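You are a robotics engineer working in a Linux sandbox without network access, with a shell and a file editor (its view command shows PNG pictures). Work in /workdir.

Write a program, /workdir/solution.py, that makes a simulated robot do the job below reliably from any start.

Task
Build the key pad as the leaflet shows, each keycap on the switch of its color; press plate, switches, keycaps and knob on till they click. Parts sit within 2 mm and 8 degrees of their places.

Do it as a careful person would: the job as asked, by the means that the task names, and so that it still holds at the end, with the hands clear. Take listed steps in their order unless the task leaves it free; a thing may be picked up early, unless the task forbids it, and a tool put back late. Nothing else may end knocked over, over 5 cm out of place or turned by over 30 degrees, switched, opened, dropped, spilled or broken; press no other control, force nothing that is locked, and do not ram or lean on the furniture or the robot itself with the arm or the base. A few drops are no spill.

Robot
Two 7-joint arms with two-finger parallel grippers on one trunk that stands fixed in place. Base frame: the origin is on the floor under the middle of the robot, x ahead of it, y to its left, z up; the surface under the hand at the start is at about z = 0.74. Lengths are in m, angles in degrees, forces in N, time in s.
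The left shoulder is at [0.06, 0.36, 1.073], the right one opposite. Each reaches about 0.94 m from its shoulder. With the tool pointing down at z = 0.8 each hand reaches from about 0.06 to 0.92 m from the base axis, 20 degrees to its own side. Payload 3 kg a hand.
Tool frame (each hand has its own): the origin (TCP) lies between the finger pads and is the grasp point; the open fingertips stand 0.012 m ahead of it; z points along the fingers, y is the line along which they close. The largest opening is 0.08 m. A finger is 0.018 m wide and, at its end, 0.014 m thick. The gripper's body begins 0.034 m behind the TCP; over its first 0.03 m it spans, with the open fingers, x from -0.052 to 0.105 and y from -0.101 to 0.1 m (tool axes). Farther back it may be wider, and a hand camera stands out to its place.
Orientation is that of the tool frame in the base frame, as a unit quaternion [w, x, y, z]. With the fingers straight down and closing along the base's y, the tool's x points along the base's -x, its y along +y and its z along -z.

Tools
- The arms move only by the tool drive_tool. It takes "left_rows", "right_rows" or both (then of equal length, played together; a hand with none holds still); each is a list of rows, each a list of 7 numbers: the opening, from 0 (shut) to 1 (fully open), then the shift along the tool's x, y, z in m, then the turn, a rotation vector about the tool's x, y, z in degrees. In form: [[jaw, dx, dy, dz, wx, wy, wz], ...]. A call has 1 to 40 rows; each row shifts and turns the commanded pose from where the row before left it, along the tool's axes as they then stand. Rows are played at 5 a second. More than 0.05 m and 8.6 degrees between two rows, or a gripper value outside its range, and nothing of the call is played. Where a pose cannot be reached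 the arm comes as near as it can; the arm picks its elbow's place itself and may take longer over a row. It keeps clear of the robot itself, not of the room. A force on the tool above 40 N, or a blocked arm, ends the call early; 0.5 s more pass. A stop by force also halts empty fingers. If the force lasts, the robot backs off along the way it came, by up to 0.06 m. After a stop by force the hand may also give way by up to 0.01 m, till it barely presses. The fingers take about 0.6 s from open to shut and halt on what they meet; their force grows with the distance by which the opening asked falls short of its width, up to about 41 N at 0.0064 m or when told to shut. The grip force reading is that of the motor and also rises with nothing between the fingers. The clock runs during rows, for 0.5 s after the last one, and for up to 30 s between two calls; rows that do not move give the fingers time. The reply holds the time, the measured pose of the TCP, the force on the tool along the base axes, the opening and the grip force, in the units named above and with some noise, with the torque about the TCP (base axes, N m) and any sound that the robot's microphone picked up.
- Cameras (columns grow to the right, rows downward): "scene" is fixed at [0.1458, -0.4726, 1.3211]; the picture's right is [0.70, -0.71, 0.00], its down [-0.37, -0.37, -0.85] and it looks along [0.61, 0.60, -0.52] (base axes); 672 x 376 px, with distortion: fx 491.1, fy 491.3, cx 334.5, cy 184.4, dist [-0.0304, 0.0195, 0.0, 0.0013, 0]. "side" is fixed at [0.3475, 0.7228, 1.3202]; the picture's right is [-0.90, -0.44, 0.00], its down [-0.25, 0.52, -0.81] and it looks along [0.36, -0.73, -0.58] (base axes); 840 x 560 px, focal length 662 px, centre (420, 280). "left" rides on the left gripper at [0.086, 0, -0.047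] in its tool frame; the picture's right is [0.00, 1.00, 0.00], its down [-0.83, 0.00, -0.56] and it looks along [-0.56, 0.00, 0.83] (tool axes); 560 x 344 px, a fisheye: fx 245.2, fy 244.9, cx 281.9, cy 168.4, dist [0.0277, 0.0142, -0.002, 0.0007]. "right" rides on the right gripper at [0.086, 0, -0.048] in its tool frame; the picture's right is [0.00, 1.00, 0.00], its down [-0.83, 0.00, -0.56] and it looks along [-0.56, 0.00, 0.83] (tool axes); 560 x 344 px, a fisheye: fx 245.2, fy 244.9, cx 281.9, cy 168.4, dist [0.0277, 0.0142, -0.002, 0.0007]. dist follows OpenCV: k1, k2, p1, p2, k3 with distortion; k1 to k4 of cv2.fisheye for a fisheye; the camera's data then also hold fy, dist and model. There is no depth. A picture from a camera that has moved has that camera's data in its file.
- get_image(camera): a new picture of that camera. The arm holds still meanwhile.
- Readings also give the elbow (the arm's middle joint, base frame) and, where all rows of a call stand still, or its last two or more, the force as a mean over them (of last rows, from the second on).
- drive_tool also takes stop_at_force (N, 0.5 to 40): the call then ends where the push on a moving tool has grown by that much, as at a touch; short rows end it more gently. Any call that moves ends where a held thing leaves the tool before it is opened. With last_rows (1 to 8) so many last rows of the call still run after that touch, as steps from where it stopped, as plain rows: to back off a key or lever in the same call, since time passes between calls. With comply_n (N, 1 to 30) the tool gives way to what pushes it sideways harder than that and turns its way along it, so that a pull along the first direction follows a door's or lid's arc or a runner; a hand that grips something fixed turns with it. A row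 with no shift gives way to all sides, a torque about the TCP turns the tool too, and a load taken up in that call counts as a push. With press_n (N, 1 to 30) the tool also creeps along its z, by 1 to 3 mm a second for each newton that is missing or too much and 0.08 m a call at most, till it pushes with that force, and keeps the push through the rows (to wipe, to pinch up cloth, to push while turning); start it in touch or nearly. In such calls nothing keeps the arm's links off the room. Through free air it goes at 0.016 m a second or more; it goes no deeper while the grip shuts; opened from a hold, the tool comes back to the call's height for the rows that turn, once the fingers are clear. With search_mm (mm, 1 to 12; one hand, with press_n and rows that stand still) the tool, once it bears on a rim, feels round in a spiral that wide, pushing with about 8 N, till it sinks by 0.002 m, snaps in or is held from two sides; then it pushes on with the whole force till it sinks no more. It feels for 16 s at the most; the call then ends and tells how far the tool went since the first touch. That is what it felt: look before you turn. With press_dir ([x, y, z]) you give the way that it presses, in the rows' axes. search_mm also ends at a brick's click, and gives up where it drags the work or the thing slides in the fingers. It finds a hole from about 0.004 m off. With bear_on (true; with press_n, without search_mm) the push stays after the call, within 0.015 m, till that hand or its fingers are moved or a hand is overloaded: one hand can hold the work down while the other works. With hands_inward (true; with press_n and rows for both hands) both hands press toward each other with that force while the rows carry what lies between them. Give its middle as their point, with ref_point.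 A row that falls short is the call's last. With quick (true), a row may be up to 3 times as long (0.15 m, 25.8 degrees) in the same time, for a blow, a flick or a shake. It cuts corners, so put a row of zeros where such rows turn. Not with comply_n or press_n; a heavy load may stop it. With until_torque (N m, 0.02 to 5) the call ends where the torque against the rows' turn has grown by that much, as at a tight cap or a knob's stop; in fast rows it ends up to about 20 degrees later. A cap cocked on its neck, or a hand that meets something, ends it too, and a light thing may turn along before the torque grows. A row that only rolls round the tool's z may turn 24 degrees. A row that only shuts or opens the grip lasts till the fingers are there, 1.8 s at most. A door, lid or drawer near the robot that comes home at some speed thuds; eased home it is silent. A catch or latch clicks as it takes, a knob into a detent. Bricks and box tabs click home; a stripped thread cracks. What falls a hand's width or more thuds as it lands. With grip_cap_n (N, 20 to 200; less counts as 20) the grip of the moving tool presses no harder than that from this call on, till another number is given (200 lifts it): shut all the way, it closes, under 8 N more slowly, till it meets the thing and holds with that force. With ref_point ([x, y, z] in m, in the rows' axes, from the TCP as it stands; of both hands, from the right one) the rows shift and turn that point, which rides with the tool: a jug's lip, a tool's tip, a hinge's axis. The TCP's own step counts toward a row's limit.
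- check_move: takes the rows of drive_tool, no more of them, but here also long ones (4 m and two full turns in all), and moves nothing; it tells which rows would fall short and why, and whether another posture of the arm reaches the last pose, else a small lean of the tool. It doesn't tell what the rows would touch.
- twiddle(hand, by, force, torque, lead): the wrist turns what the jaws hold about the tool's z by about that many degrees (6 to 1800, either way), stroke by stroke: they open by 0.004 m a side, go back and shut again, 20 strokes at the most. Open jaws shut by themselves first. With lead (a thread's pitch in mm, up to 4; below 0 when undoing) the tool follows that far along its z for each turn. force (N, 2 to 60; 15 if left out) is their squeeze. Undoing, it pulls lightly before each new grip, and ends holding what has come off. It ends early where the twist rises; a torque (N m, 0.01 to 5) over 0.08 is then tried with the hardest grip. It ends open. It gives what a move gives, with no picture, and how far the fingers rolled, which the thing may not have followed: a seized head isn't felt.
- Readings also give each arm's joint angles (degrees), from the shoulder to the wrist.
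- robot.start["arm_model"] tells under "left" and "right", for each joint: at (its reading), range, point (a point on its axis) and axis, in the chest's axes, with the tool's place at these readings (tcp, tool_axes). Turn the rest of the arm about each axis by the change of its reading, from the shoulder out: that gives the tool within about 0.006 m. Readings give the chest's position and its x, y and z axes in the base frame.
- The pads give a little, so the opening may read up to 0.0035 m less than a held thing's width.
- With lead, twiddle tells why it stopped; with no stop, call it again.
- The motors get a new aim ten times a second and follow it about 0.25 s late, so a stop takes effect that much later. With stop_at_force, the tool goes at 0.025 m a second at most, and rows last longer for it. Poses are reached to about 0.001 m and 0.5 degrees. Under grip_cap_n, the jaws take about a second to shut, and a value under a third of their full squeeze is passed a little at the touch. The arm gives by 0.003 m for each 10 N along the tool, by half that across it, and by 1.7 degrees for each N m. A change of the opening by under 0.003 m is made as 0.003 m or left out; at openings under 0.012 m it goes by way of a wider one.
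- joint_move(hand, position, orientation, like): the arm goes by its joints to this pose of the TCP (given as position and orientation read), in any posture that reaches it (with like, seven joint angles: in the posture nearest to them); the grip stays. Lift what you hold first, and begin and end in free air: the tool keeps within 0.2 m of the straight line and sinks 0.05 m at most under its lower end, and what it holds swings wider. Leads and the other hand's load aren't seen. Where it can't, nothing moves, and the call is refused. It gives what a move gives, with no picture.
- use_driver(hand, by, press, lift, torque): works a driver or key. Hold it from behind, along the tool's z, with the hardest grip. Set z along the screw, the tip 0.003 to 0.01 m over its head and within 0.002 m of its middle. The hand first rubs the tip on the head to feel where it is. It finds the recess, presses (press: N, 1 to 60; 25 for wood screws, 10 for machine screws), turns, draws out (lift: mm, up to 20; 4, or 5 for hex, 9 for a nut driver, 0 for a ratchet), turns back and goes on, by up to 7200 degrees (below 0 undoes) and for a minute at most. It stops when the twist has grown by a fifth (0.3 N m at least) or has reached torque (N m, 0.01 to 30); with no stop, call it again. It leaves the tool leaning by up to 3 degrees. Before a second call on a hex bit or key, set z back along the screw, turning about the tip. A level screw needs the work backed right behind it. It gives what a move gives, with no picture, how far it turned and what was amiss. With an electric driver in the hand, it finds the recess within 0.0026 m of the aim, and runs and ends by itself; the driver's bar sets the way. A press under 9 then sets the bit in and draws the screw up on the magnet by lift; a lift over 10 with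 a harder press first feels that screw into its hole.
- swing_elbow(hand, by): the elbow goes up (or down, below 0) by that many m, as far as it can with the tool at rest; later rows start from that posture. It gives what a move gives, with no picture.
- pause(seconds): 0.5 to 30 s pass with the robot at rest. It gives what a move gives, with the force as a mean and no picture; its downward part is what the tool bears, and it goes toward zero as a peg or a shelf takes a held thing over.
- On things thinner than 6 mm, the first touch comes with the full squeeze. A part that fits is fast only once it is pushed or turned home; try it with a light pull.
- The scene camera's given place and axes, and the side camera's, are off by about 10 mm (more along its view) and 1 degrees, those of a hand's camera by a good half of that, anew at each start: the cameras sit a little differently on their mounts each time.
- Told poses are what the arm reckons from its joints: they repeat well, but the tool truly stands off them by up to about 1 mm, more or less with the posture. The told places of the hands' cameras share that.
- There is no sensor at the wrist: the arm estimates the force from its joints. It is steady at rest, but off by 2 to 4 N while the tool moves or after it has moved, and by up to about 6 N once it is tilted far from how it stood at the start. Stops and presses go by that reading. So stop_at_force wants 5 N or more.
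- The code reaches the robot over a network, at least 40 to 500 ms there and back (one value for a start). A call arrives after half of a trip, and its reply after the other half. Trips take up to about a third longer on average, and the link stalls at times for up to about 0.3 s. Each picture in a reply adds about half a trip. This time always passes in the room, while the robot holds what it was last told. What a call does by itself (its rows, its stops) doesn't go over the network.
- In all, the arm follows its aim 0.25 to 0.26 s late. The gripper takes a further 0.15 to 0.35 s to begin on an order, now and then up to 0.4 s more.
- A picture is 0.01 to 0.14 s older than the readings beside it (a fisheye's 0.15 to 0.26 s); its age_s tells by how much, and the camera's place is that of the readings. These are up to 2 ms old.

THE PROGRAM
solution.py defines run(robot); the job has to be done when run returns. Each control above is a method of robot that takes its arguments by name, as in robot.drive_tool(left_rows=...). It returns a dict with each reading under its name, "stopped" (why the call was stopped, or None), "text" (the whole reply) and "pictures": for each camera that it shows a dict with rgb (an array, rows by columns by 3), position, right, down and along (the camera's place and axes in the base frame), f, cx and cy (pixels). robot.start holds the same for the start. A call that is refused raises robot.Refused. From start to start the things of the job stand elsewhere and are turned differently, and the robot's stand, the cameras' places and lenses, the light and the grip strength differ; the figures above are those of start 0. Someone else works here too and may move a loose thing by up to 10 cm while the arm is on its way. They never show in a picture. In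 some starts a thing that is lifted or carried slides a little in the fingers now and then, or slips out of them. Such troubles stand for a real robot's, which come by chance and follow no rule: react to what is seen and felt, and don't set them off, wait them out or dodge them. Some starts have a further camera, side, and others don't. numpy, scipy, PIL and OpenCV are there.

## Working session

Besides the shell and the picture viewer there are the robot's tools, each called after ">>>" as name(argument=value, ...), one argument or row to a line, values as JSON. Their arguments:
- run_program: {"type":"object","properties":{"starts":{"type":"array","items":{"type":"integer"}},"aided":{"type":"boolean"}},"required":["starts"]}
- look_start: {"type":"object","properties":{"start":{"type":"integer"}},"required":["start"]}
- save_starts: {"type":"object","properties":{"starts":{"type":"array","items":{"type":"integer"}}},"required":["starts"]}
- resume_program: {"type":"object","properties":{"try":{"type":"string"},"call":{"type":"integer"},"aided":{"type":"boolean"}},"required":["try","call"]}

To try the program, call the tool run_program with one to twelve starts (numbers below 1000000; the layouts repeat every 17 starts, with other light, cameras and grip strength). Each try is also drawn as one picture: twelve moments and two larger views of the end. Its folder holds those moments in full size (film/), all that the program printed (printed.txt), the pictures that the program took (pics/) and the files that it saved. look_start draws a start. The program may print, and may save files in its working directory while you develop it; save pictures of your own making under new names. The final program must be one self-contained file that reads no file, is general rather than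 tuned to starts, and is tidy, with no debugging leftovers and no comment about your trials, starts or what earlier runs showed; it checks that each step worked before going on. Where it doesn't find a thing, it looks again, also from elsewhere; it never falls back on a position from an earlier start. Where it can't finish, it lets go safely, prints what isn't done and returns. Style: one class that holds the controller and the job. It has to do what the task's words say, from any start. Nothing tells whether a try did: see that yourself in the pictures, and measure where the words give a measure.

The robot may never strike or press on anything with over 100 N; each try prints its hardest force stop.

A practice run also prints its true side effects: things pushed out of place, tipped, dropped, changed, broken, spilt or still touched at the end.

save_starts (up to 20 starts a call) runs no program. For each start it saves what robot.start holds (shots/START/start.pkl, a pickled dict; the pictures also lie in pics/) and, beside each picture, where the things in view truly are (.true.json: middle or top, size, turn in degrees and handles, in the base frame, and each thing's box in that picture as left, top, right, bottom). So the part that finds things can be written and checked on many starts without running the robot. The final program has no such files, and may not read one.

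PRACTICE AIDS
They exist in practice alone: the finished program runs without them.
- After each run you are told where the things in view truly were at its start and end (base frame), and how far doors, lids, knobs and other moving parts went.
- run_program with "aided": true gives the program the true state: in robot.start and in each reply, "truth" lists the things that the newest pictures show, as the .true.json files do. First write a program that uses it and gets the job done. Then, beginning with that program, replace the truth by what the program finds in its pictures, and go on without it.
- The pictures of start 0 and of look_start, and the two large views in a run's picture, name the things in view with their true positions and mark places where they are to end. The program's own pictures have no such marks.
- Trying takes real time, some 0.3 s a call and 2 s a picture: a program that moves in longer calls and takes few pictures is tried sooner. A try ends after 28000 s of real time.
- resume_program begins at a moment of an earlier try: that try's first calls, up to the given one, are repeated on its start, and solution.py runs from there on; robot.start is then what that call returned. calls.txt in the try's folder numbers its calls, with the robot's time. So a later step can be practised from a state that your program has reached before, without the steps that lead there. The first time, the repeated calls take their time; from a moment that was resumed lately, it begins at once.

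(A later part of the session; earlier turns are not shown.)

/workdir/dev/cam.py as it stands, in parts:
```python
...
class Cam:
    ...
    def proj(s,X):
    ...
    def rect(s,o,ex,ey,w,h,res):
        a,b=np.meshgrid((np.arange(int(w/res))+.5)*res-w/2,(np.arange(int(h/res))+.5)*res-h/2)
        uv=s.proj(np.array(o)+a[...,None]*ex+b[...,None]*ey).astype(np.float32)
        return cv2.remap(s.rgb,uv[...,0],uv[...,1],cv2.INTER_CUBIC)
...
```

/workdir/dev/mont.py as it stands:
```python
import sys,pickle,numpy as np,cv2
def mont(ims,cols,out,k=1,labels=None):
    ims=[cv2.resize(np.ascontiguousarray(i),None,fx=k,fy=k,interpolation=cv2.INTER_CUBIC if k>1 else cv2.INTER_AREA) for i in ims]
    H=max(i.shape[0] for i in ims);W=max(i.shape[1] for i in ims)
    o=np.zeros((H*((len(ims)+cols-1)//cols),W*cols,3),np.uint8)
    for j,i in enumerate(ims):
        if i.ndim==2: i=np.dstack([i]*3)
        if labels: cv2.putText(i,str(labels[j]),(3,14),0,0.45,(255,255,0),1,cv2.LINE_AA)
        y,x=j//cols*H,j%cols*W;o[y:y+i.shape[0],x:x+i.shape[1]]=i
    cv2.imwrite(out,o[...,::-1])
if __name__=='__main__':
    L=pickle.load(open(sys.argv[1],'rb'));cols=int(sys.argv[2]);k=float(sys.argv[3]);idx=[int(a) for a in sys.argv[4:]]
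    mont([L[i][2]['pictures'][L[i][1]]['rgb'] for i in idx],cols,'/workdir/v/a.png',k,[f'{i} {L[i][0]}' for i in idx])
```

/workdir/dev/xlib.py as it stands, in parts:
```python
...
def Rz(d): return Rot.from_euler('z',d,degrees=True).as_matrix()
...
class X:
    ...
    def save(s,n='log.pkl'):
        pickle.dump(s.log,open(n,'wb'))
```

View /workdir/v/a.png

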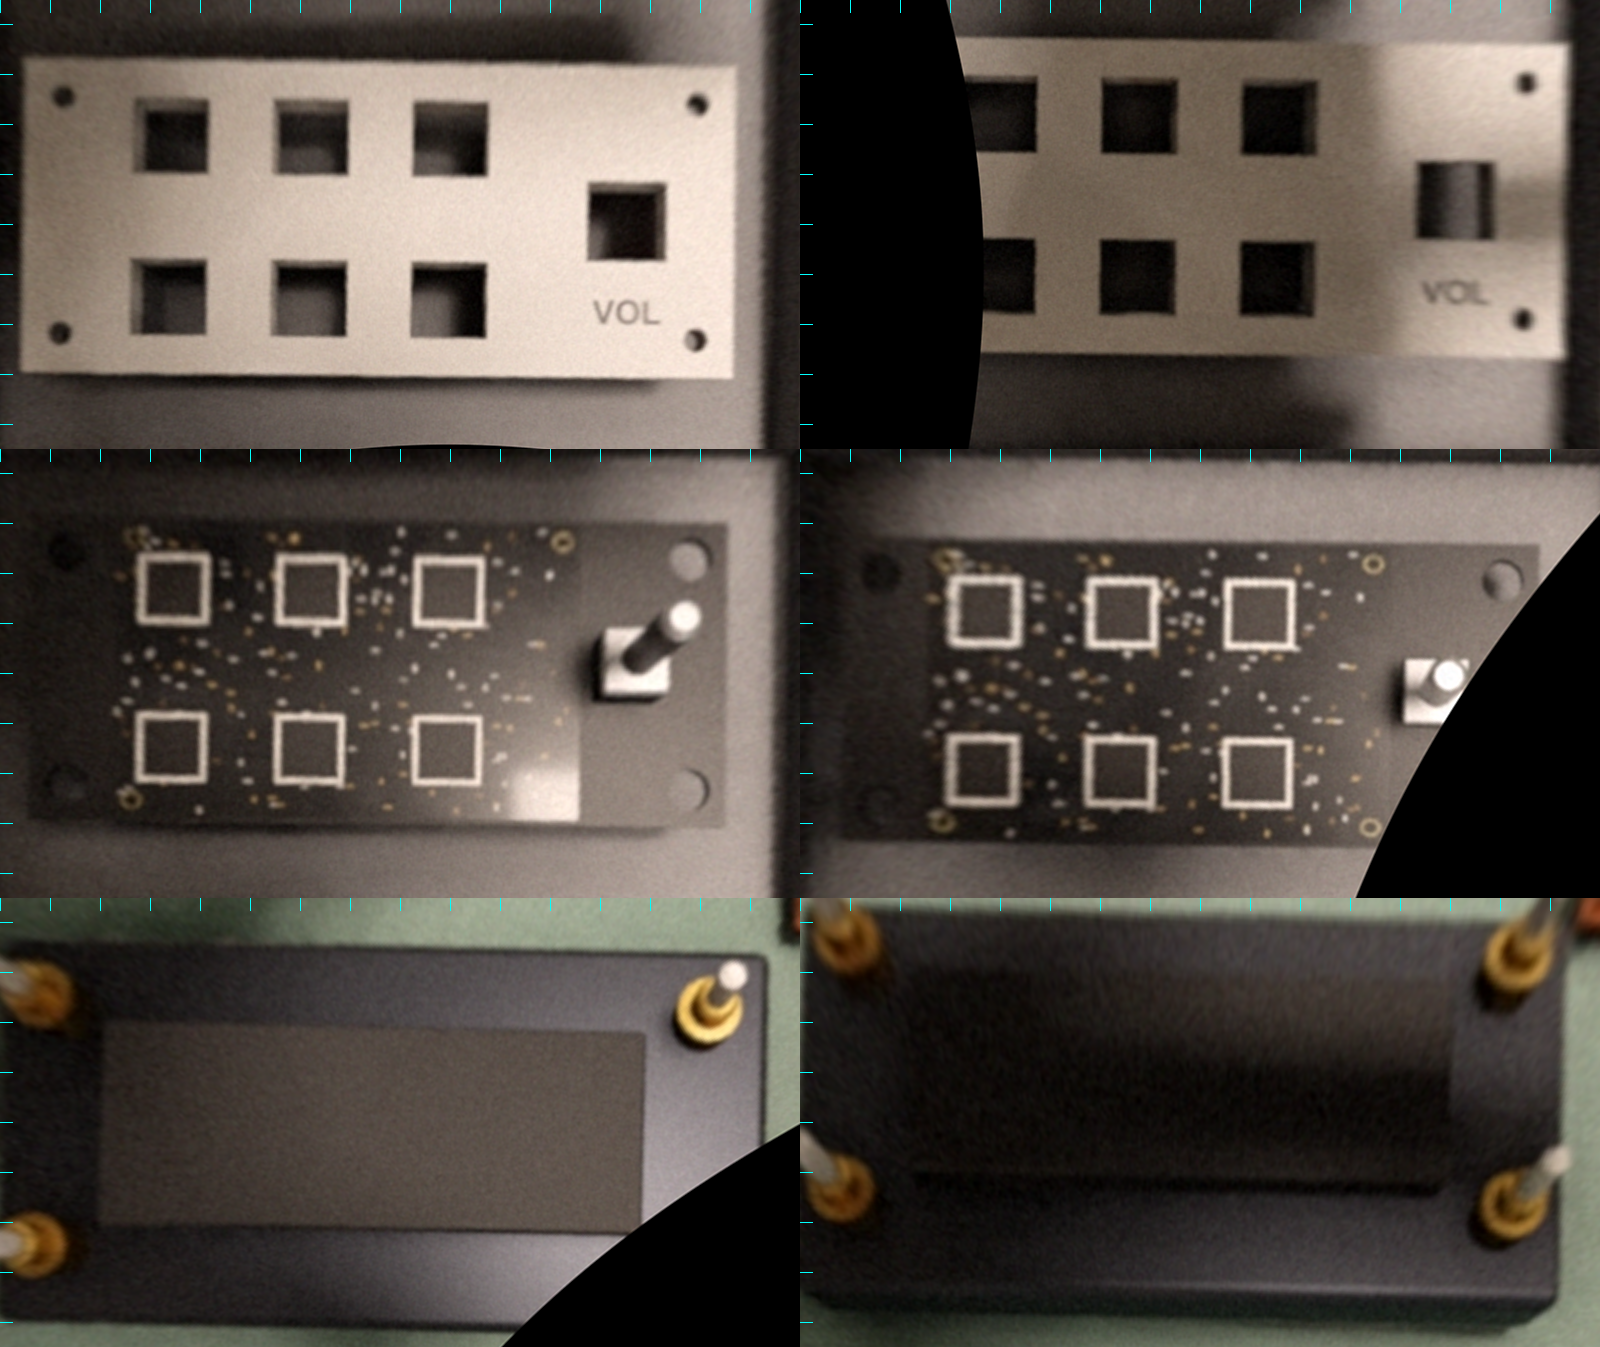

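```bash
cd /workdir; cat > dev/fit0.py <<'E'
import sys;sys.path.insert(0,'/workdir/dev')
from cam import *;from mont import mont
from scipy.ndimage import map_coordinates,gaussian_filter
from scipy.optimize import least_squares
def sq(cx,cy,wx,wy,z,n,m=0.8):
    P=[];N=[]
    for d,(a,b) in (((1,0),(wx,wy)),((-1,0),(wx,wy)),((0,1),(wy,wx)),((0,-1),(wy,wx))):
        d=np.array(d,float);t=np.array([-d[1],d[0]])
        for s in np.linspace(-m,m,n): P.append([*(np.array([cx,cy])+d*a/2+t*s*b/2),z]);N.append([*d,0])
    return np.array(P)/1000,np.array(N,float)
def circ(cx,cy,r,z,n):
    a=np.arange(n)*2*np.pi/n;N=np.c_[np.cos(a),np.sin(a),0*a]
    return (np.array([cx,cy,z])+r*N)/1000,N
def pose(x):
    return np.array(x[:3]),Rot.from_euler('zyx',[x[3],*(x[4:6] if len(x)>4 else (0,0))]).as_matrix()
def normals(C,P,N,T):
    uv=C.proj(P);t=C.proj(P+T*1e-4)-uv;n=np.c_[t[:,1],-t[:,0]];n/=np.linalg.norm(n,axis=1)[:,None]
    n*=np.sign(((C.proj(P+N*1e-4)-uv)*n).sum(1))[:,None]
    return uv,n
def valid(C,uv):
    return (np.hypot(*(uv-C.c).T)<268)&(uv[:,1]>4)&(uv[:,1]<338)&~((uv[:,1]>245)&(np.abs(uv[:,0]-282)>80))
def search(g,uv,n,rng,mode):
    s=np.arange(-rng-1,rng+1.01,.25);t=np.c_[-n[:,1],n[:,0]]
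    prof=0
    for o in (-1,0,1):
        Q=uv[:,None]+s[None,:,None]*n[:,None]+o*t[:,None]
        prof=prof+map_coordinates(g,[Q[...,1],Q[...,0]],order=3,mode='nearest',prefilter=False)/3
    if mode=='ridge': d=prof[:,2:-2]-prof.min(1)[:,None]
    else: d=(prof[:,4:]-prof[:,:-4])*np.reshape(mode,(-1,1))
    s=s[2:-2];i=np.clip(d.argmax(1),1,len(s)-2);r=np.arange(len(i))
    a,b,c=d[r,i-1],d[r,i],d[r,i+1]
    off=np.clip(.5*(a-c)/np.minimum(a-2*b+c,-1e-9),-1,1)
    return uv+(s[i]+off*.25)[:,None]*n,b
E
cat > /tmp/ba.py <<'E'
from fit0 import *
L=pickle.load(open('/workdir/runs/003_start3/log.pkl','rb'))
names='W H x0 px py hs ex es bias qx qp qy qs'.split()
g0=np.array([132,58,-39,26,15,14,46,14.4,0,-39,26,15,13.])
def plate(g):
    A=[sq(0,0,g[0],g[1],0,14,.9)];sg=[-1]*56
    for i in range(3):
        for j in (-1,1): A.append(sq(g[2]+i*g[3],j*g[4],g[5],g[5],0,4,.6));sg+=[1]*16
    A.append(sq(g[6],0,g[7],g[7],0,4,.6));sg+=[1]*16
    return np.vstack([a[0] for a in A]),np.vstack([a[1] for a in A]),np.array(sg)
def pcb(g):
    A=[sq(g[9]+i*g[10],j*g[11],g[12],g[12],0,4,.6) for i in range(3) for j in (-1,1)]
    return np.vstack([a[0] for a in A]),np.vstack([a[1] for a in A]),np.zeros(96)
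views=[(i,0) for i in (12,13,14,15,16)]+[(i,1) for i in (7,8,9,10,11)]
x=np.r_[np.zeros(10),.651,.312,.759,np.radians(-92),0,0,.746,.308,.7576,np.radians(-92),0,0,g0]
x[:3]=Cam(L[13][2]['pictures']['left']).R.T@[0,0,-.005]
def geo(x,i,k):
    C=Cam(L[i][2]['pictures']['left'],x[:10]);p,R=pose(x[10+6*k:16+6*k]);P,N,sg=(plate,pcb)[k](x[22:])
    return C,P@R.T+p,N@R.T,np.cross([0,0,1],N)@R.T,sg
import sys
for it,rng in enumerate((9,7,5,3,2,1.5,1.5,1.5)):
    obs=[]
    for i,k in views:
        C,P,N,T,sg=geo(x,i,k);uv,n=normals(C,P,N,T)
        g=gaussian_filter(C.rgb.astype(float).mean(2),.5)
        q,b=search(g,uv,n,rng,'ridge' if k else sg)
        ok=valid(C,uv)&(b>4)
        if k==0 and it>2: ok&=((C.p-P)*N).sum(1)*sg>0   # wall hidden
        obs.append((q,n,ok))
    free=np.zeros(len(x),bool);free[:6]=1;free[10:14]=1;free[16:20]=1
    if it>3: free[14:16]=1;free[20:]=1;free[[24,31]]=[1,0];free[30]=1; free[22]=0
    if it>6: free[6:10]=1
    def res(z):
        y=x.copy();y[free]=z;r=[]
        for (i,k),(q,n,ok) in zip(views,obs):
            C,P,N,T,sg=geo(y,i,k);r.append((((C.proj(P)-q)*n).sum(1)+y[30]*sg)[ok])
        return np.concatenate(r+[[(y[12]-.759)*1e3]])
    s=least_squares(res,x[free],loss='soft_l1',f_scale=.3,x_scale='jac');x[free]=s.x
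    print(it,len(s.fun),np.median(abs(s.fun)).round(3),'cam mm',(x[:3]*1e3).round(2),np.degrees(x[3:6]).round(2),x[6:10].round(4))
    if it>5:
        print(x[10:13].round(4),np.degrees(x[13:16]).round(2),x[16:19].round(4),np.degrees(x[19:22]).round(2));print(dict(zip(names,x[22:].round(2).tolist())))
        o=0
        for (i,k),(q,n,ok) in zip(views,obs):
            print(i,ok.sum(),np.median(abs(s.fun[o:o+ok.sum()])).round(2),end='; ');o+=ok.sum()
        print()
    if it==6: np.save('/tmp/cal3L.npy',x)
E
PYTHONPATH=dev python3 /tmp/ba.py
```

```text
Traceback (most recent call last):
  File "/tmp/ba.py", line 1, in <module>
    from fit0 import *
  File "/workdir/dev/fit0.py", line 2, in <module>
    from cam import *;from mont import mont
    ^^^^^^^^^^^^^^^^^
  File "/workdir/dev/cam.py", line 1, in <module>
    import numpy as np,cv2,pickle
ModuleNotFoundError: No module named 'cv2'
```

```bash
cd /workdir; echo $PYTHONPATH; cp /tmp/ba.py dev/ba.py; python3 dev/ba.py
```

```text
  File "/workdir/dev/ba.py", line 26, in <module>
    q,b=search(g,uv,n,rng,'ridge' if k else sg)
        ~~~~~~^^^^^^^^^^^^^^^^^^^^^^^^^^^^^^^^^
  File "/workdir/dev/fit0.py", line 28, in search
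    if mode=='ridge': d=prof[:,2:-2]-prof.min(1)[:,None]
       ^^^^^^^^^^^^^
ValueError: The truth value of an array with more than one element is ambiguous. Use a.any() or a.all()
```

```bash
cd /workdir; sed -i "s/if mode=='ridge'/if isinstance(mode,str)/" dev/fit0.py; python3 dev/ba.py
```

```text
0 1125 0.64 cam mm [-3.43 -1.74  5.39] [-0.03 -0.15 -0.18] [0. 0. 0. 0.]
1 1235 0.458 cam mm [-4.86 -1.79  5.68] [-0.16  0.33 -0.53] [0. 0. 0. 0.]
2 1234 0.444 cam mm [-4.83 -1.8   5.66] [-0.17  0.31 -0.53] [0. 0. 0. 0.]
3 880 0.4 cam mm [-4.78 -1.79  5.72] [-0.11  0.26 -0.5 ] [0. 0. 0. 0.]
4 880 0.166 cam mm [-4.9  -1.96  5.85] [-0.24  0.34 -0.39] [0. 0. 0. 0.]
5 880 0.166 cam mm [-4.9  -1.96  5.86] [-0.24  0.34 -0.39] [0. 0. 0. 0.]
6 880 0.167 cam mm [-4.9  -1.96  5.86] [-0.24  0.34 -0.39] [0. 0. 0. 0.]
[0.6515 0.3112 0.759 ] [-9.218e+01 -0.000e+00  7.000e-02] [0.7464 0.3073 0.758 ] [-9.219e+01 -4.000e-02  1.500e-01]
{'W': 132.0, 'H': 57.95, 'x0': -38.76, 'px': 25.96, 'py': 14.98, 'hs': 14.04, 'ex': 45.99, 'es': 14.67, 'bias': -0.15, 'qx': -39.0, 'qp': 25.89, 'qy': 14.91, 'qs': 11.93}
12 90 0.14; 13 90 0.22; 14 81 0.14; 15 75 0.22; 16 73 0.17; 7 96 0.13; 8 96 0.32; 9 96 0.15; 10 86 0.14; 11 96 0.12; 
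7 880 0.149 cam mm [-5.   -2.04  5.64] [ 0.16 -0.67 -0.43] [ 0.0031 -0.045  -0.0198 -0.0048]
[0.6515 0.3112 0.759 ] [-9.223e+01  5.000e-02 -3.000e-02] [0.7464 0.3073 0.7581] [-9.228e+01 -2.000e-02  6.000e-02]
{'W': 132.0, 'H': 57.93, 'x0': -38.71, 'px': 25.96, 'py': 14.98, 'hs': 14.1, 'ex': 46.06, 'es': 14.73, 'bias': -0.23, 'qx': -39.0, 'qp': 25.89, 'qy': 14.92, 'qs': 11.93}
12 90 0.16; 13 90 0.2; 14 81 0.12; 15 75 0.2; 16 73 0.15; 7 96 0.07; 8 96 0.35; 9 96 0.17; 10 86 0.17; 11 96 0.08; 
```

```bash
cd /workdir; cat > dev/ba2.py <<'E'
from fit0 import *
L=pickle.load(open('/workdir/runs/003_start3/log.pkl','rb'))
cal=np.load('/tmp/cal3L.npy')[:10]
names='W H zt w h zf ox oy'.split()
def base(g):
    A=[sq(0,0,g[0],g[1],g[2],14,.8),sq(g[6],g[7],g[3],g[4],g[5],14,.9)]
    return np.vstack([a[0] for a in A]),np.vstack([a[1] for a in A])
x=np.r_[.627,.096,.74,np.radians(-87),146,74,11,102,38,15,0,0]
ims=[]
for i in (1,2,3,4,5,6):
    C=Cam(L[i][2]['pictures']['left'],cal);p,R=pose(x[:4])
    ims.append(C.rect(p+[0,0,.016],R[:,0],-R[:,1],.16,.09,.00025))
mont(ims,2,'/workdir/v/b.png')
ims=[]
for i in (1,2,3,4,5,6):
    C=Cam(L[i][2]['pictures']['left'],cal);p,R=pose(x[:4])
    for a in (-1,1):
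        for b in (-1,1):
            o=p+R@[a*.059,b*.022,.018];uv=C.proj(o)
            if not valid(C,uv[None])[0]: continue
            d=o-C.p;el=np.degrees(np.arctan2(-d[2],np.hypot(*d[:2])));d[2]=0;d/=np.linalg.norm(d)
            if el>60: continue
            im=C.rect(o,np.cross(d,[0,0,1]),np.array([0,0,-1.]),.024,.044,.000125).copy()
            for z in range(0,36,5):
                y=int((22+18-z)*8);cv2.line(im,(0,y),(20,y),(0,255,255));cv2.putText(im,str(z),(22,y+4),0,.4,(0,255,255))
            cv2.putText(im,f'{i} {a}{b} el{el:.0f}',(0,12),0,.45,(255,255,0));ims.append(im)
mont(ims,7,'/workdir/v/a.png')
E
python3 dev/ba2.py
```

```text
(no output)
```

View /workdir/v/a.png

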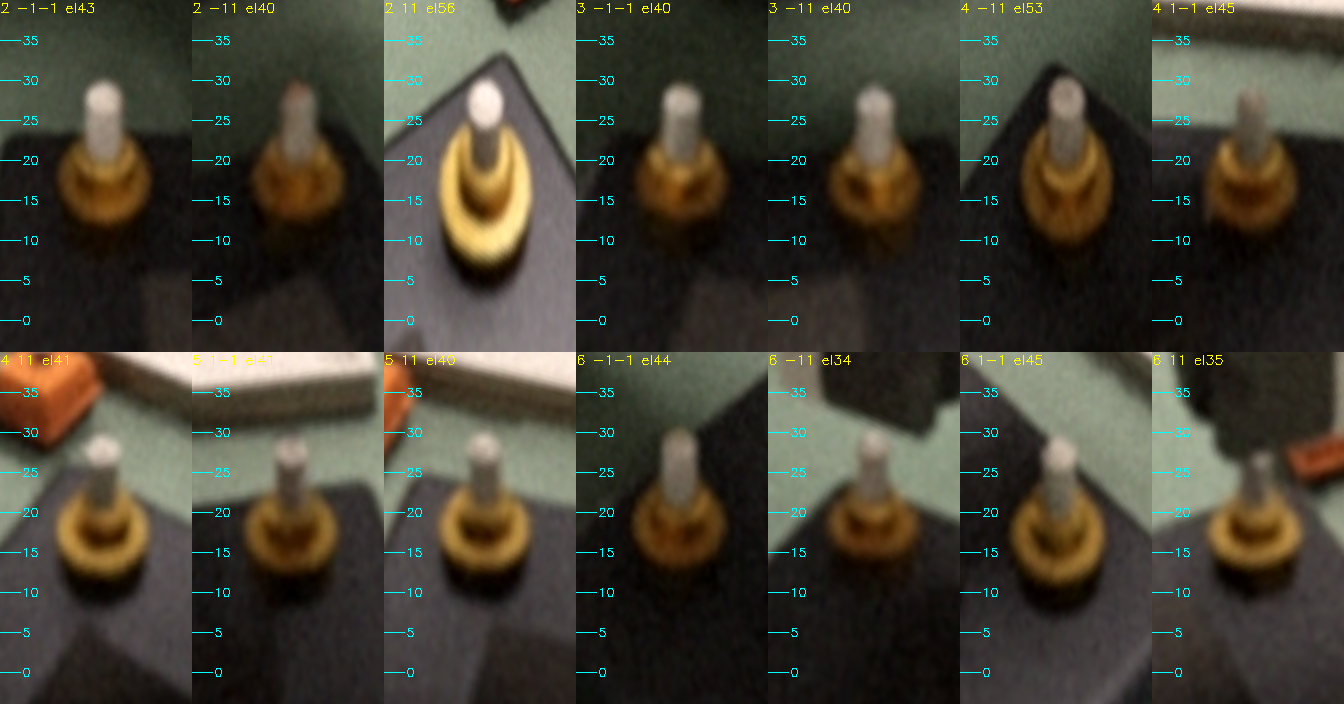

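View /workdir/v/b.png

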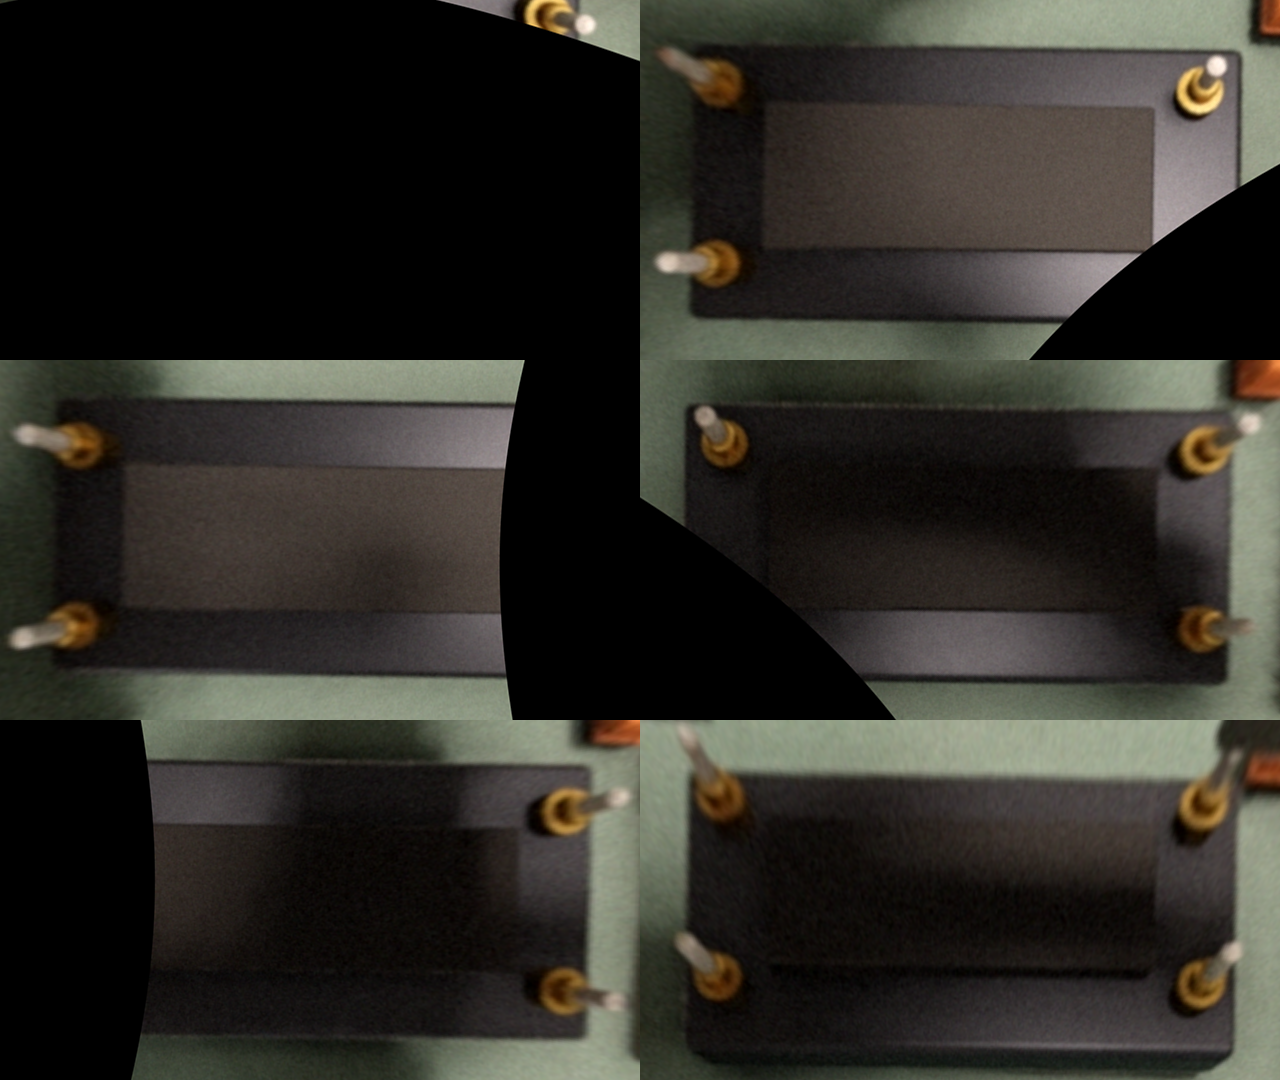

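```bash
cd /workdir; cat > dev/lf.py <<'E'
from fit0 import *
def cams(s):
    d=pickle.load(open(f'/workdir/shots/{s}/start.pkl','rb'));return {k:Cam(v) for k,v in d['pictures'].items()}
def frame(x):
    R=Rz(x[2]);ex=R[:,1]*-1;back=R[:,0];up=back*np.sin(np.radians(x[3]))+np.array([0,0,np.cos(np.radians(x[3]))])
    return np.array([x[0],x[1],.74]),ex,up,back
if __name__=='__main__':
  for s,c,uv,x0 in [(0,'side',[(1,190),(265,77),(357,252),(161,419)],[.85,.1,0]),(5,'side',[(175.7,18),(503,1),(498,205.5),(220,220)],[.55,-.1,180])]:
    C=cams(s)[c]
    def res(x):
        o,ex,up,b=frame(x);W,H=x[4:6]
        return (C.proj(np.array([o-ex*W/2+up*H,o+ex*W/2+up*H,o+ex*W/2,o-ex*W/2]))-uv).ravel()
    r=least_squares(res,x0+[30,.35,.3]);print(r.x.round(3),r.fun.round(1))
    o,ex,up,b=frame(r.x)
    cv2.imwrite(f'/workdir/v/l{s}.png',C.rect(o+up*.14,ex,-up,.4,.32,.0005)[...,::-1])
  mont([cv2.imread(f'/workdir/v/l{s}.png')[...,::-1] for s in (0,5)],2,'/workdir/v/a.png')
E
python3 dev/lf.py
```

```text
[ 0.841  0.17  -3.659 29.409  0.41   0.299] [ 0.4  0.4 -0.5 -0.7  0.5  0.3 -0.4 -0.1]
[ 4.85000e-01 -9.00000e-02  1.79892e+02  2.94020e+01  4.20000e-01
  3.01000e-01] [ 0.3 -0.4  0.5  0.3 -0.6 -0.7 -0.3  0.8]
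```

View /workdir/v/a.png

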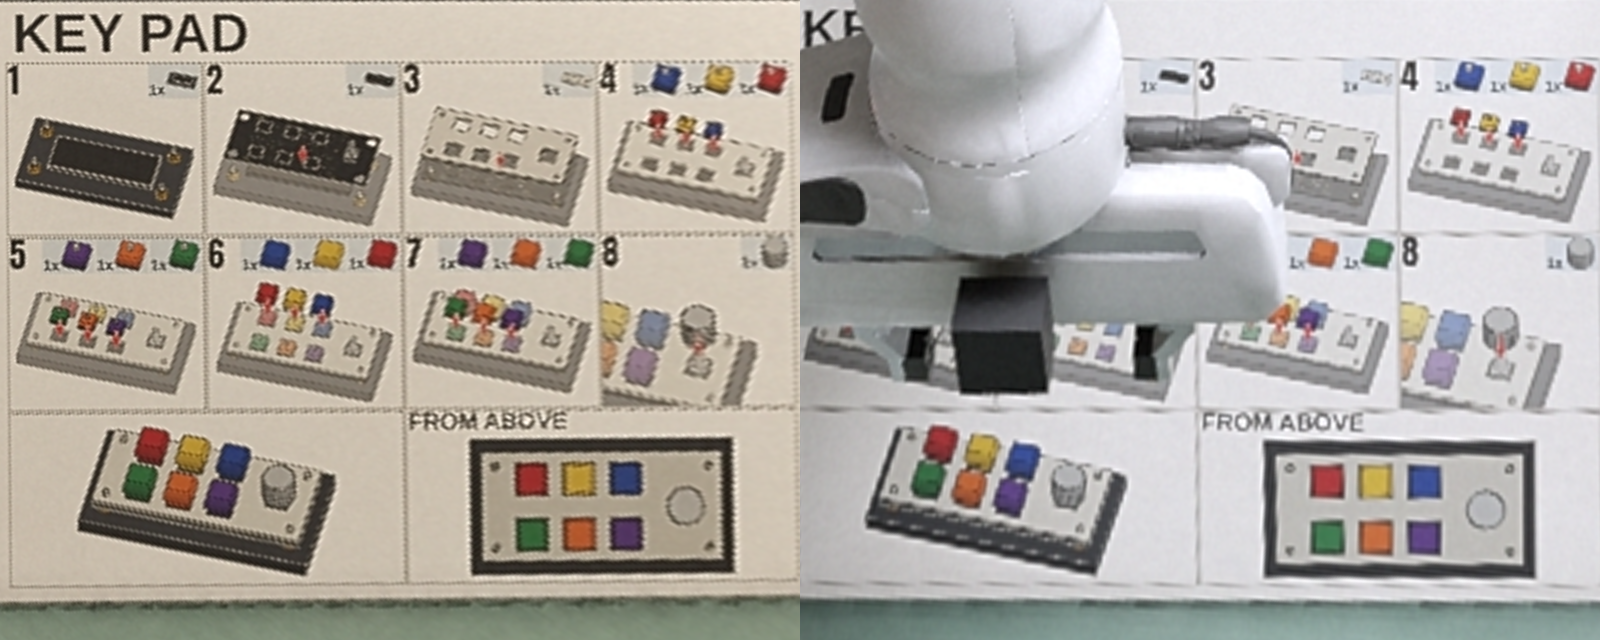

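>>> run_program(
  starts=[3],
  aided=true,
)

```text
start 3: the program ran to its end; ended at 136 s after 96 calls; force stops 0; side effects: none; picture: runs/004_start3/film.png
truly, at the start (base frame, m): pad base middle [0.72, 0.118, 0.754], turned -87.0 degrees; pad circuit board middle [0.746, 0.308, 0.768], turned -92.0 degrees; switch plate middle [0.651, 0.312, 0.757], turned -92.0 degrees; red switch middle [0.607, -0.064, 0.752], turned 87.0 degrees; yellow switch middle [0.615, -0.125, 0.752], turned -90.0 degrees; blue switch middle [0.658, -0.161, 0.752], turned -8.0 degrees; green switch middle [0.646, -0.045, 0.752], turned -38.0 degrees; orange switch middle [0.684, 0.009, 0.748], turned 90.0 degrees; purple switch middle [0.615, -0.081, 0.752], turned -90.0 degrees; red keycap middle [0.608, -0.156, 0.749], turned -7.0 degrees; yellow keycap middle [0.685, -0.082, 0.749], turned 14.0 degrees; blue keycap middle [0.739, -0.026, 0.749], turned 11.0 degrees; green keycap middle [0.722, -0.096, 0.749], turned 85.0 degrees; orange keycap middle [0.677, -0.126, 0.749], turned -29.0 degrees; purple keycap middle [0.68, -0.045, 0.749], turned -165.0 degrees; volume knob middle [0.733, -0.162, 0.752], turned 115.0 degrees
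truly, at the end (base frame, m): pad base middle [0.72, 0.118, 0.754], turned -87.0 degrees; pad circuit board middle [0.746, 0.308, 0.768], turned -92.0 degrees; switch plate middle [0.651, 0.312, 0.757], turned -92.0 degrees; red switch middle [0.607, -0.064, 0.752], turned 87.0 degrees; yellow switch middle [0.615, -0.125, 0.752], turned -90.0 degrees; blue switch middle [0.658, -0.161, 0.752], turned -8.0 degrees; green switch middle [0.617, -0.036, 0.752], turned -49.0 degrees; orange switch middle [0.684, 0.009, 0.748], turned 90.0 degrees; purple switch middle [0.615, -0.081, 0.752], turned -90.0 degrees; red keycap middle [0.608, -0.156, 0.749], turned -7.0 degrees; yellow keycap middle [0.685, -0.082, 0.749], turned 14.0 degrees; blue keycap middle [0.739, -0.026, 0.749], turned 11.0 degrees; green keycap middle [0.722, -0.096, 0.749], turned 85.0 degrees; orange keycap middle [0.677, -0.126, 0.749], turned -29.0 degrees; purple keycap middle [0.68, -0.045, 0.749], turned -165.0 degrees; volume knob middle [0.733, -0.162, 0.752], turned 115.0 degrees
0. ] [ 0.22 -0.07 -0.03] F [0.8, -0.9, -1.7] w 0.0796 0.0 t 103.9 None [] q [80.2, 77.4, -69.8, 81.3, 73.6, 72.4, -34.2]
go left [ 0.685 -0.082  0.814] err [ 0.2  0.3 -0.2] [ 0.18 -0.18  0.08] F [-0.5, 0.8, -1.2] w 0.0796 0.0 t 106.0 None [] q [59.1, 67.0, -40.5, 63.2, 41.7, 63.2, -19.1]
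go left [ 0.7335 -0.0699  0.779 ] err [-0.4  0.1  0.1] [-0.11 -0.01  0.01] F [-0.4, -0.8, -1.7] w 0.0796 0.1 t 108.5 None [] q [46.5, 82.5, -41.6, 35.1, 44.2, 71.3, 36.6]
go left [ 0.7626 -0.0626  0.779 ] err [-25.2  -6.    1.2] [-0.23 -0.03  0.01] F [0.8, 0.5, -1.2] w 0.0796 0.1 t 110.0 None [] q [41.1, 86.8, -38.7, 23.5, 40.4, 74.8, 40.1]
go left [ 0.7056 -0.0477  0.779 ] err [-24.7  -5.6   0.5] [-0.19 -0.37  0.08] F [0.5, 0.2, -2.0] w 0.0796 0.0 t 112.7 None [] q [61.9, 68.3, -43.4, 70.3, 48.0, 59.0, 72.2]
go left [ 0.7193 -0.1026  0.779 ] err [-25.5  -6.    1. ] [-0.06 -0.22  0.04] F [0.3, 0.5, -1.6] w 0.0796 0.1 t 116.5 None [] q [50.1, 73.5, -28.5, 48.5, 30.7, 63.5, -4.4]
go left [ 0.685 -0.082  0.779] err [-24.7  -5.9   0.5] [-0.2  -0.26  0.25] F [0.0, 0.3, -2.2] w 0.0796 0.0 t 119.4 None [] q [60.2, 65.3, -35.5, 69.8, 39.4, 56.3, 33.6]
go left [ 0.685 -0.082  0.779] err [-24.6  -5.9   0.4] [-0.2  -0.26  0.14] F [-0.1, 0.8, -2.2] w 0.0288 0.0 t 121.8 None [] q [60.2, 65.4, -35.5, 69.8, 39.3, 56.3, 33.5]
go left [ 0.685 -0.082  0.761] err [-24.5  -5.9   0.8] [-0.2  -0.26  0.14] F [-1.2, 0.8, -0.2] w 0.0288 0.0 t 123.7 None [] q [59.5, 67.2, -34.6, 68.6, 39.6, 55.3, 33.7]
go left [ 0.685 -0.082  0.761] err [-24.5  -5.9   0.8] [-0.2  -0.26  0.14] F [-0.9, 0.6, -0.7] w 0.0 31.9 t 126.5 None [] q [59.5, 67.2, -34.6, 68.6, 39.6, 55.3, 33.7]
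go left [ 0.685 -0.082  0.804] err [-25.5  -5.5   0.8] [-0.2  -0.26  0.14] F [0.1, -0.7, -1.0] w 0.0 32.1 t 128.3 None [] q [61.6, 63.1, -37.5, 71.1, 39.7, 58.1, 33.2]
go left [ 0.685  -0.082   0.7615] err [-25.1  -6.    0.9] [-0.2  -0.26  0.14] F [0.1, -1.1, 0.5] w 0.0 32.1 t 130.5 None [] q [60.0, 67.4, -35.3, 68.7, 40.3, 55.4, 33.4]
go left [ 0.685  -0.082   0.7615] err [-25.2  -6.    1. ] [-0.19 -0.37  0.14] F [0.2, -0.9, 0.3] w 0.029 0.0 t 132.6 None [] q [60.0, 67.3, -35.3, 68.8, 40.3, 55.4, 33.4]
go left [ 0.685 -0.082  0.814] err [-25.7  -5.6   0.5] [-0.19 -0.37  0.14] F [0.0, 0.0, -1.7] w 0.029 0.1 t 133.9 None [] q [60.1, 60.8, -34.6, 71.9, 35.9, 57.6, 34.6]
go left [ 0.685 -0.082  0.814] err [-25.6  -5.5   0.4] [-0.2  -0.26  0.14] F [-0.2, 0.0, -1.6] w 0.0799 0.2 t 135.8 None [] q [60.1, 60.8, -34.7, 71.9, 36.0, 57.6, 34.6]
```

```bash
cd /workdir; d=$(ls -d runs/* | tail -1); echo $d; sed -n '11,48p' $d/printed.txt | sed 's/ None \[\] q.*//' | cut -c1-700
```

```text
runs/004_start3
--- fine steps
go left [0.55 0.15 0.83] err [ 0.2  1.  -0.2] [ 0.    0.23 -0.11] F [0.0, 0.8, -0.9] w 0.0 29.7 t 35.8
go left [0.55 0.15 0.78] err [0.6 0.6 0.2] [ 0.    0.23 -0.11] F [-0.5, 1.2, -0.2] w 0.0 29.6 t 37.3
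go left [0.5503 0.15   0.78  ] err [0.3 0.6 0.3] [ 0.    0.23 -0.11] F [-0.6, 1.2, -0.3] w 0.0 29.5 t 38.7
go left [0.5506 0.15   0.78  ] err [0.  0.6 0.3] [ 0.    0.23 -0.11] F [-0.5, 1.2, -0.3] w 0.0 29.2 t 39.8
go left [0.5509 0.15   0.78  ] err [0.7 0.4 0.5] [ 0.    0.23 -0.11] F [-1.5, 0.7, -1.1] w 0.0 29.9 t 40.9
go left [0.5506 0.15   0.78  ] err [1.  0.4 0.5] [ 0.    0.23 -0.11] F [-1.4, 0.8, -1.0] w 0.0 29.5 t 42.0
go left [0.5503 0.15   0.78  ] err [0.4 0.6 0.3] [ 0.    0.23 -0.11] F [-0.1, 0.5, -1.2] w 0.0 29.2 t 43.2
go left [0.55 0.15 0.78] err [0.7 0.7 0.3] [ 0.    0.23 -0.11] F [0.1, 0.4, -1.1] w 0.0 29.9 t 44.3
go left [0.55   0.1503 0.78  ] err [0.7 0.3 0.3] [ 0.    0.23 -0.11] F [0.3, 0.6, -1.2] w 0.0 29.4 t 45.4
go left [0.55   0.1506 0.78  ] err [0.7 0.1 0.3] [ 0.    0.23 -0.11] F [0.1, 0.4, -1.3] w 0.0 29.1 t 46.5
go left [0.55   0.1509 0.78  ] err [0.8 0.7 0.4] [ 0.    0.23 -0.11] F [-0.3, -0.1, -1.2] w 0.0 29.5 t 47.7
go left [0.55   0.1506 0.78  ] err [0.8 1.  0.4] [ 0.    0.23 -0.11] F [0.0, 0.1, -1.2] w 0.0 29.3 t 48.8
go left [0.55   0.1503 0.78  ] err [0.6 0.  0.3] [ 0.    0.23 -0.11] F [-0.2, 1.0, -1.3] w 0.0 29.6 t 49.9
go left [0.55 0.15 0.78] err [0.6 0.4 0.3] [ 0.    0.23 -0.11] F [-0.2, 0.8, -1.1] w 0.0 29.5 t 51.0
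go left [0.55 0.15 0.78] err [0.6 0.4 0.3] [ 0.    0.23 -0.11] F [-0.4, 0.7, -1.1] w 0.0 29.7 t 52.1
go left [0.55  0.15  0.775] err [0.6 0.7 0. ] [ 0.    0.23 -0.11] F [0.1, 0.2, 0.5] w 0.0 29.9 t 53.2
go left [0.55 0.15 0.77] err [0.7 0.5 0.2] [ 0.    0.23 -0.11] F [0.4, 0.2, -1.7] w 0.0 30.2 t 54.4
go left [0.55  0.15  0.765] err [ 0.7  0.5 -0.1] [ 0.    0.23 -0.11] F [-1.0, -0.3, -1.6] w 0.0 29.7 t 55.5
--- touch
{'stop_at_force': 6} 58.0 [0.5504, 0.1505, 0.7523] [0.0, -0.2, 1.0] None stopped in row 9 (left hand): the force on the tool changed by as much as was asked; the commanded pose now lies on the row's line, as far along as the tool got ["stopped in row 9 (left hand): the force on the tool changed by as much as was asked; the commanded pose now lies on the row's line, as far along as the tool got"]
{} 59.2 [0.5506, 0.1505, 0.7523] [0.0, 0.0, 0.8] [0.05, -0.11, 0.85] None []
{} 60.6 [0.5506, 0.1505, 0.7523] [-1.2, 0.4, 5.6] [-1.36, 0.19, 5.59] None []
{} 61.9 [0.5505, 0.1505, 0.7523] [-2.5, 0.5, 10.4] [-2.66, 0.41, 10.38] None []
{} 63.2 [0.5505, 0.1505, 0.7523] [-4.2, 0.6, 15.3] [-4.02, 0.61, 15.23] None []
{} 64.5 [0.5505, 0.1504, 0.7564] [0.7, -0.5, -1.8] [0.36, -0.18, -1.49] None []
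{'press_n': 20} 67.2 [0.5502, 0.1505, 0.7523] [-6.2, -0.4, 21.9] [-4.98, -0.51, 17.93] None []
{} 68.6 [0.5502, 0.1505, 0.7523] [-6.1, -0.4, 21.8] [-6.07, -0.44, 21.79] None []
{} 69.9 [0.5502, 0.1504, 0.7537] [-0.1, -1.3, -1.6] [0.12, -1.41, -1.67] None []
{'stopped': None, 'text': 'left hand would fall short: row 1 (row 1: the arm is stretched; short by 0.221 m and 0.0 degrees; no clear posture reaches the last pose from here)', 'left hand would fall short': 'row 1 (row 1: the arm is stretched; short by 0.221 m and 0.0 degrees; no clear posture reaches the last pose from here)', 'truth': [{'name': 'pad base', 'centre': [0.72, 0.118, 0.754], 'size': [0.146, 0.074, 0.029], 'yaw': -87.0, 'tilt': 0, 'foot_top_z': [0.74, 0.769]}, {'name': 'pad circuit board', 'centre': [0.746, 0.308, 0.768], 'size': [0.132, 0.058, 0.023], 'yaw': -92.0, 'tilt': 0, 'foot_top_z': [0.756, 0.779]}, {'name': 'switch plate', 'centre': [0.651, 0.312, 0.757], 'size': [0.13
{'stopped': None, 'text': 'every row is in reach', 'every row is in reach': '', 'truth': [{'name': 'pad base', 'centre': [0.72, 0.118, 0.754], 'size': [0.146, 0.074, 0.029], 'yaw': -87.0, 'tilt': 0, 'foot_top_z': [0.74, 0.769]}, {'name': 'pad circuit board', 'centre': [0.746, 0.308, 0.768], 'size': [0.132, 0.058, 0.023], 'yaw': -92.0, 'tilt': 0, 'foot_top_z': [0.756, 0.779]}, {'name': 'switch plate', 'centre': [0.651, 0.312, 0.757], 'size': [0.132, 0.058, 0.003], 'yaw': -92.0, 'tilt': 0, 'foot_top_z': [0.756, 0.759]}, {'name': 'red switch', 'centre': [0.607, -0.064, 0.752], 'size': [0.016, 0.016, 0.015], 'yaw': 87.0, 'tilt': 0, 'foot_top_z': [0.744, 0.759]}, {'name': 'yellow switch', 'centre
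go left [0.55 0.15 0.83] err [0.  0.7 0.3] [-0.11 -0.23 -0.11] F [1.0, -0.3, -2.0] w 0.0799 0.1 t 71.8
go left [ 0.646 -0.045  0.814] err [-0.4 -0.1  0.2] [ 0.   -0.23 -0.11] F [-0.5, 0.6, -0.3] w 0.0799 0.0 t 74.3
go left [ 0.6854 -0.0758  0.779 ] err [-0.3 -0.2  0.1] [ 0.29  0.14 -0.07] F [-0.9, 0.4, -1.2] w 0.0799 0.0 t 76.4
go left [ 0.709  -0.0943  0.779 ] err [-0.8 -0.4  0. ] [ 0.04  0.11 -0.03] F [-0.9, -0.3, -1.5] w 0.0799 0.0 t 78.1
go left [ 0.6857 -0.0401  0.779 ] err [ 0.1 -0.2 -0.1] [-0.23 -0.01 -0.  ] F [-0.1, -1.4, -1.5] w 0.0799 0.1 t 80.7
go left [ 0.6509 -0.0847  0.779 ] err [-0.2 -0.2  0. ] [-0.09  0.08 -0.11] F [0.3, 0.6, -1.7] w 0.0799 0.0 t 84.5
go left [ 0.646 -0.045  0.779] err [-0.3 -0.9  0.2] [ 0.07 -0.15  0.08] F [0.5, -1.6, -1.4] w 0.0799 0.1 t 87.2
```

```bash
cd /workdir; d=runs/004_start3; sed -n '1,10p;41,58p' $d/printed.txt | grep ^go | cut -c1-200; python3 dev/mont.py $d/log.pkl 2 1.5 9 10 11 12 15 16 17 18
```

```text
go left [0.66  0.312 0.9  ] err [ 0.7  0.4 -0.4] [0. 0. 0.] F [0.1, -0.3, -1.1] w 0.0801 0.2 t 2.3 None [] q [2.4, 22.1, 2.2, 115.6, -1.2, 42.4, 5.4]
go left [0.671 0.312 0.819] err [ 0.5 -0.3 -0.5] [0.   0.   0.11] F [0.1, 0.4, -0.6] w 0.0801 0.0 t 4.0 None [] q [2.7, 32.6, 1.8, 112.9, -1.7, 34.6, 5.7]
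go left [0.681 0.312 0.819] err [-0.1  0.1  0. ] [0.13 0.04 0.09] F [-1.3, -0.2, -0.3] w 0.0801 0.1 t 6.0 None [] q [2.0, 43.0, 2.5, 90.6, -0.4, 66.5, 4.4]
go left [0.651 0.312 0.819] err [ 0.4 -0.2  0. ] [ 0.04 -0.04 -0.23] F [-0.5, 1.5, -2.4] w 0.0801 0.1 t 8.4 None [] q [7.1, 28.6, -3.0, 130.1, -5.6, 1.4, 10.1]
go left [0.671 0.312 0.829] err [0.3 0.2 0. ] [-0.28  0.13  0.09] F [-0.3, 0.5, -2.9] w 0.0801 0.1 t 10.6 None [] q [-23.6, 35.0, 25.6, 113.1, 10.2, 35.8, -10.3]
go left [0.671 0.312 0.829] err [ 0.4 -0.3  0.5] [-0.08 -0.09 -0.13] F [-0.8, -0.3, -1.7] w 0.0801 0.0 t 13.1 None [] q [9.9, 33.0, -1.9, 109.6, -27.6, 43.7, 29.5]
go left [0.6545 0.2923 0.809 ] err [ 0.4 -0.5  0.1] [ 0.09 -0.07 -0.02] F [0.2, 0.3, -0.1] w 0.0801 0.1 t 16.7 None [] q [-17.1, 34.8, 23.4, 115.2, -23.8, 34.6, -57.6]
go left [0.6545 0.3317 0.809 ] err [ 0.5 -0.4  0.5] [0.01 0.16 0.18] F [0.1, -0.4, -1.6] w 0.0801 0.1 t 22.4 None [] q [9.8, 31.7, -6.9, 116.6, 6.8, 32.1, 78.3]
go left [0.6322 0.3188 0.809 ] err [ 0.5 -0.   0.5] [ 0.    0.   -0.73] F [0.9, -0.3, -1.3] w 0.0801 0.1 t 27.5 None [] q [73.6, 82.7, -79.4, 115.0, 87.8, 77.4, 118.7]
go left [0.651 0.312 0.899] err [0.5 0.1 0.3] [ 0.11 -0.11 -0.23] F [0.1, -1.8, -2.2] w 0.0801 0.0 t 33.1 None [] q [72.8, 72.6, -84.7, 111.9, 75.6, 78.7, -37.2]
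go left [0.55 0.15 0.83] err [0.  0.7 0.3] [-0.11 -0.23 -0.11] F [1.0, -0.3, -2.0] w 0.0799 0.1 t 71.8 None [] q [97.9, 73.8, -78.8, 124.2, 82.6, 71.8, -23.6]
go left [ 0.646 -0.045  0.814] err [-0.4 -0.1  0.2] [ 0.   -0.23 -0.11] F [-0.5, 0.6, -0.3] w 0.0799 0.0 t 74.3 None [] q [81.5, 81.4, -74.3, 81.1, 78.8, 75.9, 2.8]
go left [ 0.6854 -0.0758  0.779 ] err [-0.3 -0.2  0.1] [ 0.29  0.14 -0.07] F [-0.9, 0.4, -1.2] w 0.0799 0.0 t 76.4 None [] q [69.1, 86.4, -70.8, 60.3, 76.8, 75.5, -26.8]
go left [ 0.709  -0.0943  0.779 ] err [-0.8 -0.4  0. ] [ 0.04  0.11 -0.03] F [-0.9, -0.3, -1.5] w 0.0799 0.0 t 78.1 None [] q [58.6, 89.5, -70.4, 41.7, 74.8, 77.6, -19.3]
go left [ 0.6857 -0.0401  0.779 ] err [ 0.1 -0.2 -0.1] [-0.23 -0.01 -0.  ] F [-0.1, -1.4, -1.5] w 0.0799 0.1 t 80.7 None [] q [71.3, 83.5, -68.9, 69.1, 76.1, 72.9, 12.5]
go left [ 0.6509 -0.0847  0.779 ] err [-0.2 -0.2  0. ] [-0.09  0.08 -0.11] F [0.3, 0.6, -1.7] w 0.0799 0.0 t 84.5 None [] q [75.1, 80.2, -64.6, 70.5, 71.4, 70.1, -73.1]
go left [ 0.646 -0.045  0.779] err [-0.3 -0.9  0.2] [ 0.07 -0.15  0.08] F [0.5, -1.6, -1.4] w 0.0799 0.1 t 87.2 None [] q [79.0, 80.0, -67.6, 79.8, 75.3, 70.0, -34.1]
go left [ 0.646 -0.045  0.779] err [-0.3 -0.8  0.1] [ 0.07 -0.15 -0.03] F [0.4, -1.6, -1.5] w 0.0288 0.0 t 89.9 None [] q [79.0, 80.0, -67.6, 79.8, 75.3, 70.0, -34.2]
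go left [ 0.646 -0.045  0.761] err [-0.5 -0.4 -0.3] [ 0.07 -0.15 -0.03] F [-0.8, -0.3, 0.5] w 0.0288 0.0 t 91.9 None [] q [78.3, 81.1, -66.1, 79.0, 75.7, 68.5, -34.1]
go left [ 0.646 -0.045  0.761] err [-0.5 -0.4 -0.2] [ 0.07 -0.15 -0.03] F [-1.0, 0.0, 0.6] w 0.0 31.7 t 94.7 None [] q [78.3, 81.1, -66.1, 79.0, 75.7, 68.5, -34.1]
go left [ 0.646 -0.045  0.804] err [-0.2 -0.1  0. ] [ 0.07 -0.15 -0.03] F [0.4, -0.5, -2.5] w 0.0 31.7 t 96.5 None [] q [79.8, 78.1, -69.0, 80.9, 74.0, 71.6, -34.2]
go left [ 0.646  -0.045   0.7615] err [-0.1 -0.2 -0.6] [ 0.22 -0.07 -0.03] F [0.8, 0.6, -0.4] w 0.0 32.0 t 98.7 None [] q [78.4, 81.5, -66.5, 78.9, 76.1, 68.9, -34.1]
go left [ 0.646  -0.045   0.7615] err [-0.1 -0.2 -0.5] [ 0.22 -0.07 -0.03] F [0.5, 0.8, -0.2] w 0.029 0.1 t 100.8 None [] q [78.4, 81.5, -66.5, 78.9, 76.1, 68.9, -34.1]
go left [ 0.646 -0.045  0.814] err [-0.6  0.  -0. ] [ 0.07 -0.15 -0.03] F [0.5, -1.0, -1.9] w 0.029 0.0 t 102.2 None [] q [80.2, 77.4, -69.8, 81.3, 73.6, 72.4, -34.2]
go left [ 0.646 -0.045  0.814] err [-0.5  0.1 -0. ] [ 0.22 -0.07 -0.03] F [0.8, -0.9, -1.7] w 0.0796 0.0 t 103.9 None [] q [80.2, 77.4, -69.8, 81.3, 73.6, 72.4, -34.2]
go left [ 0.685 -0.082  0.814] err [ 0.2  0.3 -0.2] [ 0.18 -0.18  0.08] F [-0.5, 0.8, -1.2] w 0.0796 0.0 t 106.0 None [] q [59.1, 67.0, -40.5, 63.2, 41.7, 63.2, -19.1]
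go left [ 0.7335 -0.0699  0.779 ] err [-0.4  0.1  0.1] [-0.11 -0.01  0.01] F [-0.4, -0.8, -1.7] w 0.0796 0.1 t 108.5 None [] q [46.5, 82.5, -41.6, 35.1, 44.2, 71.3, 36.6]
```

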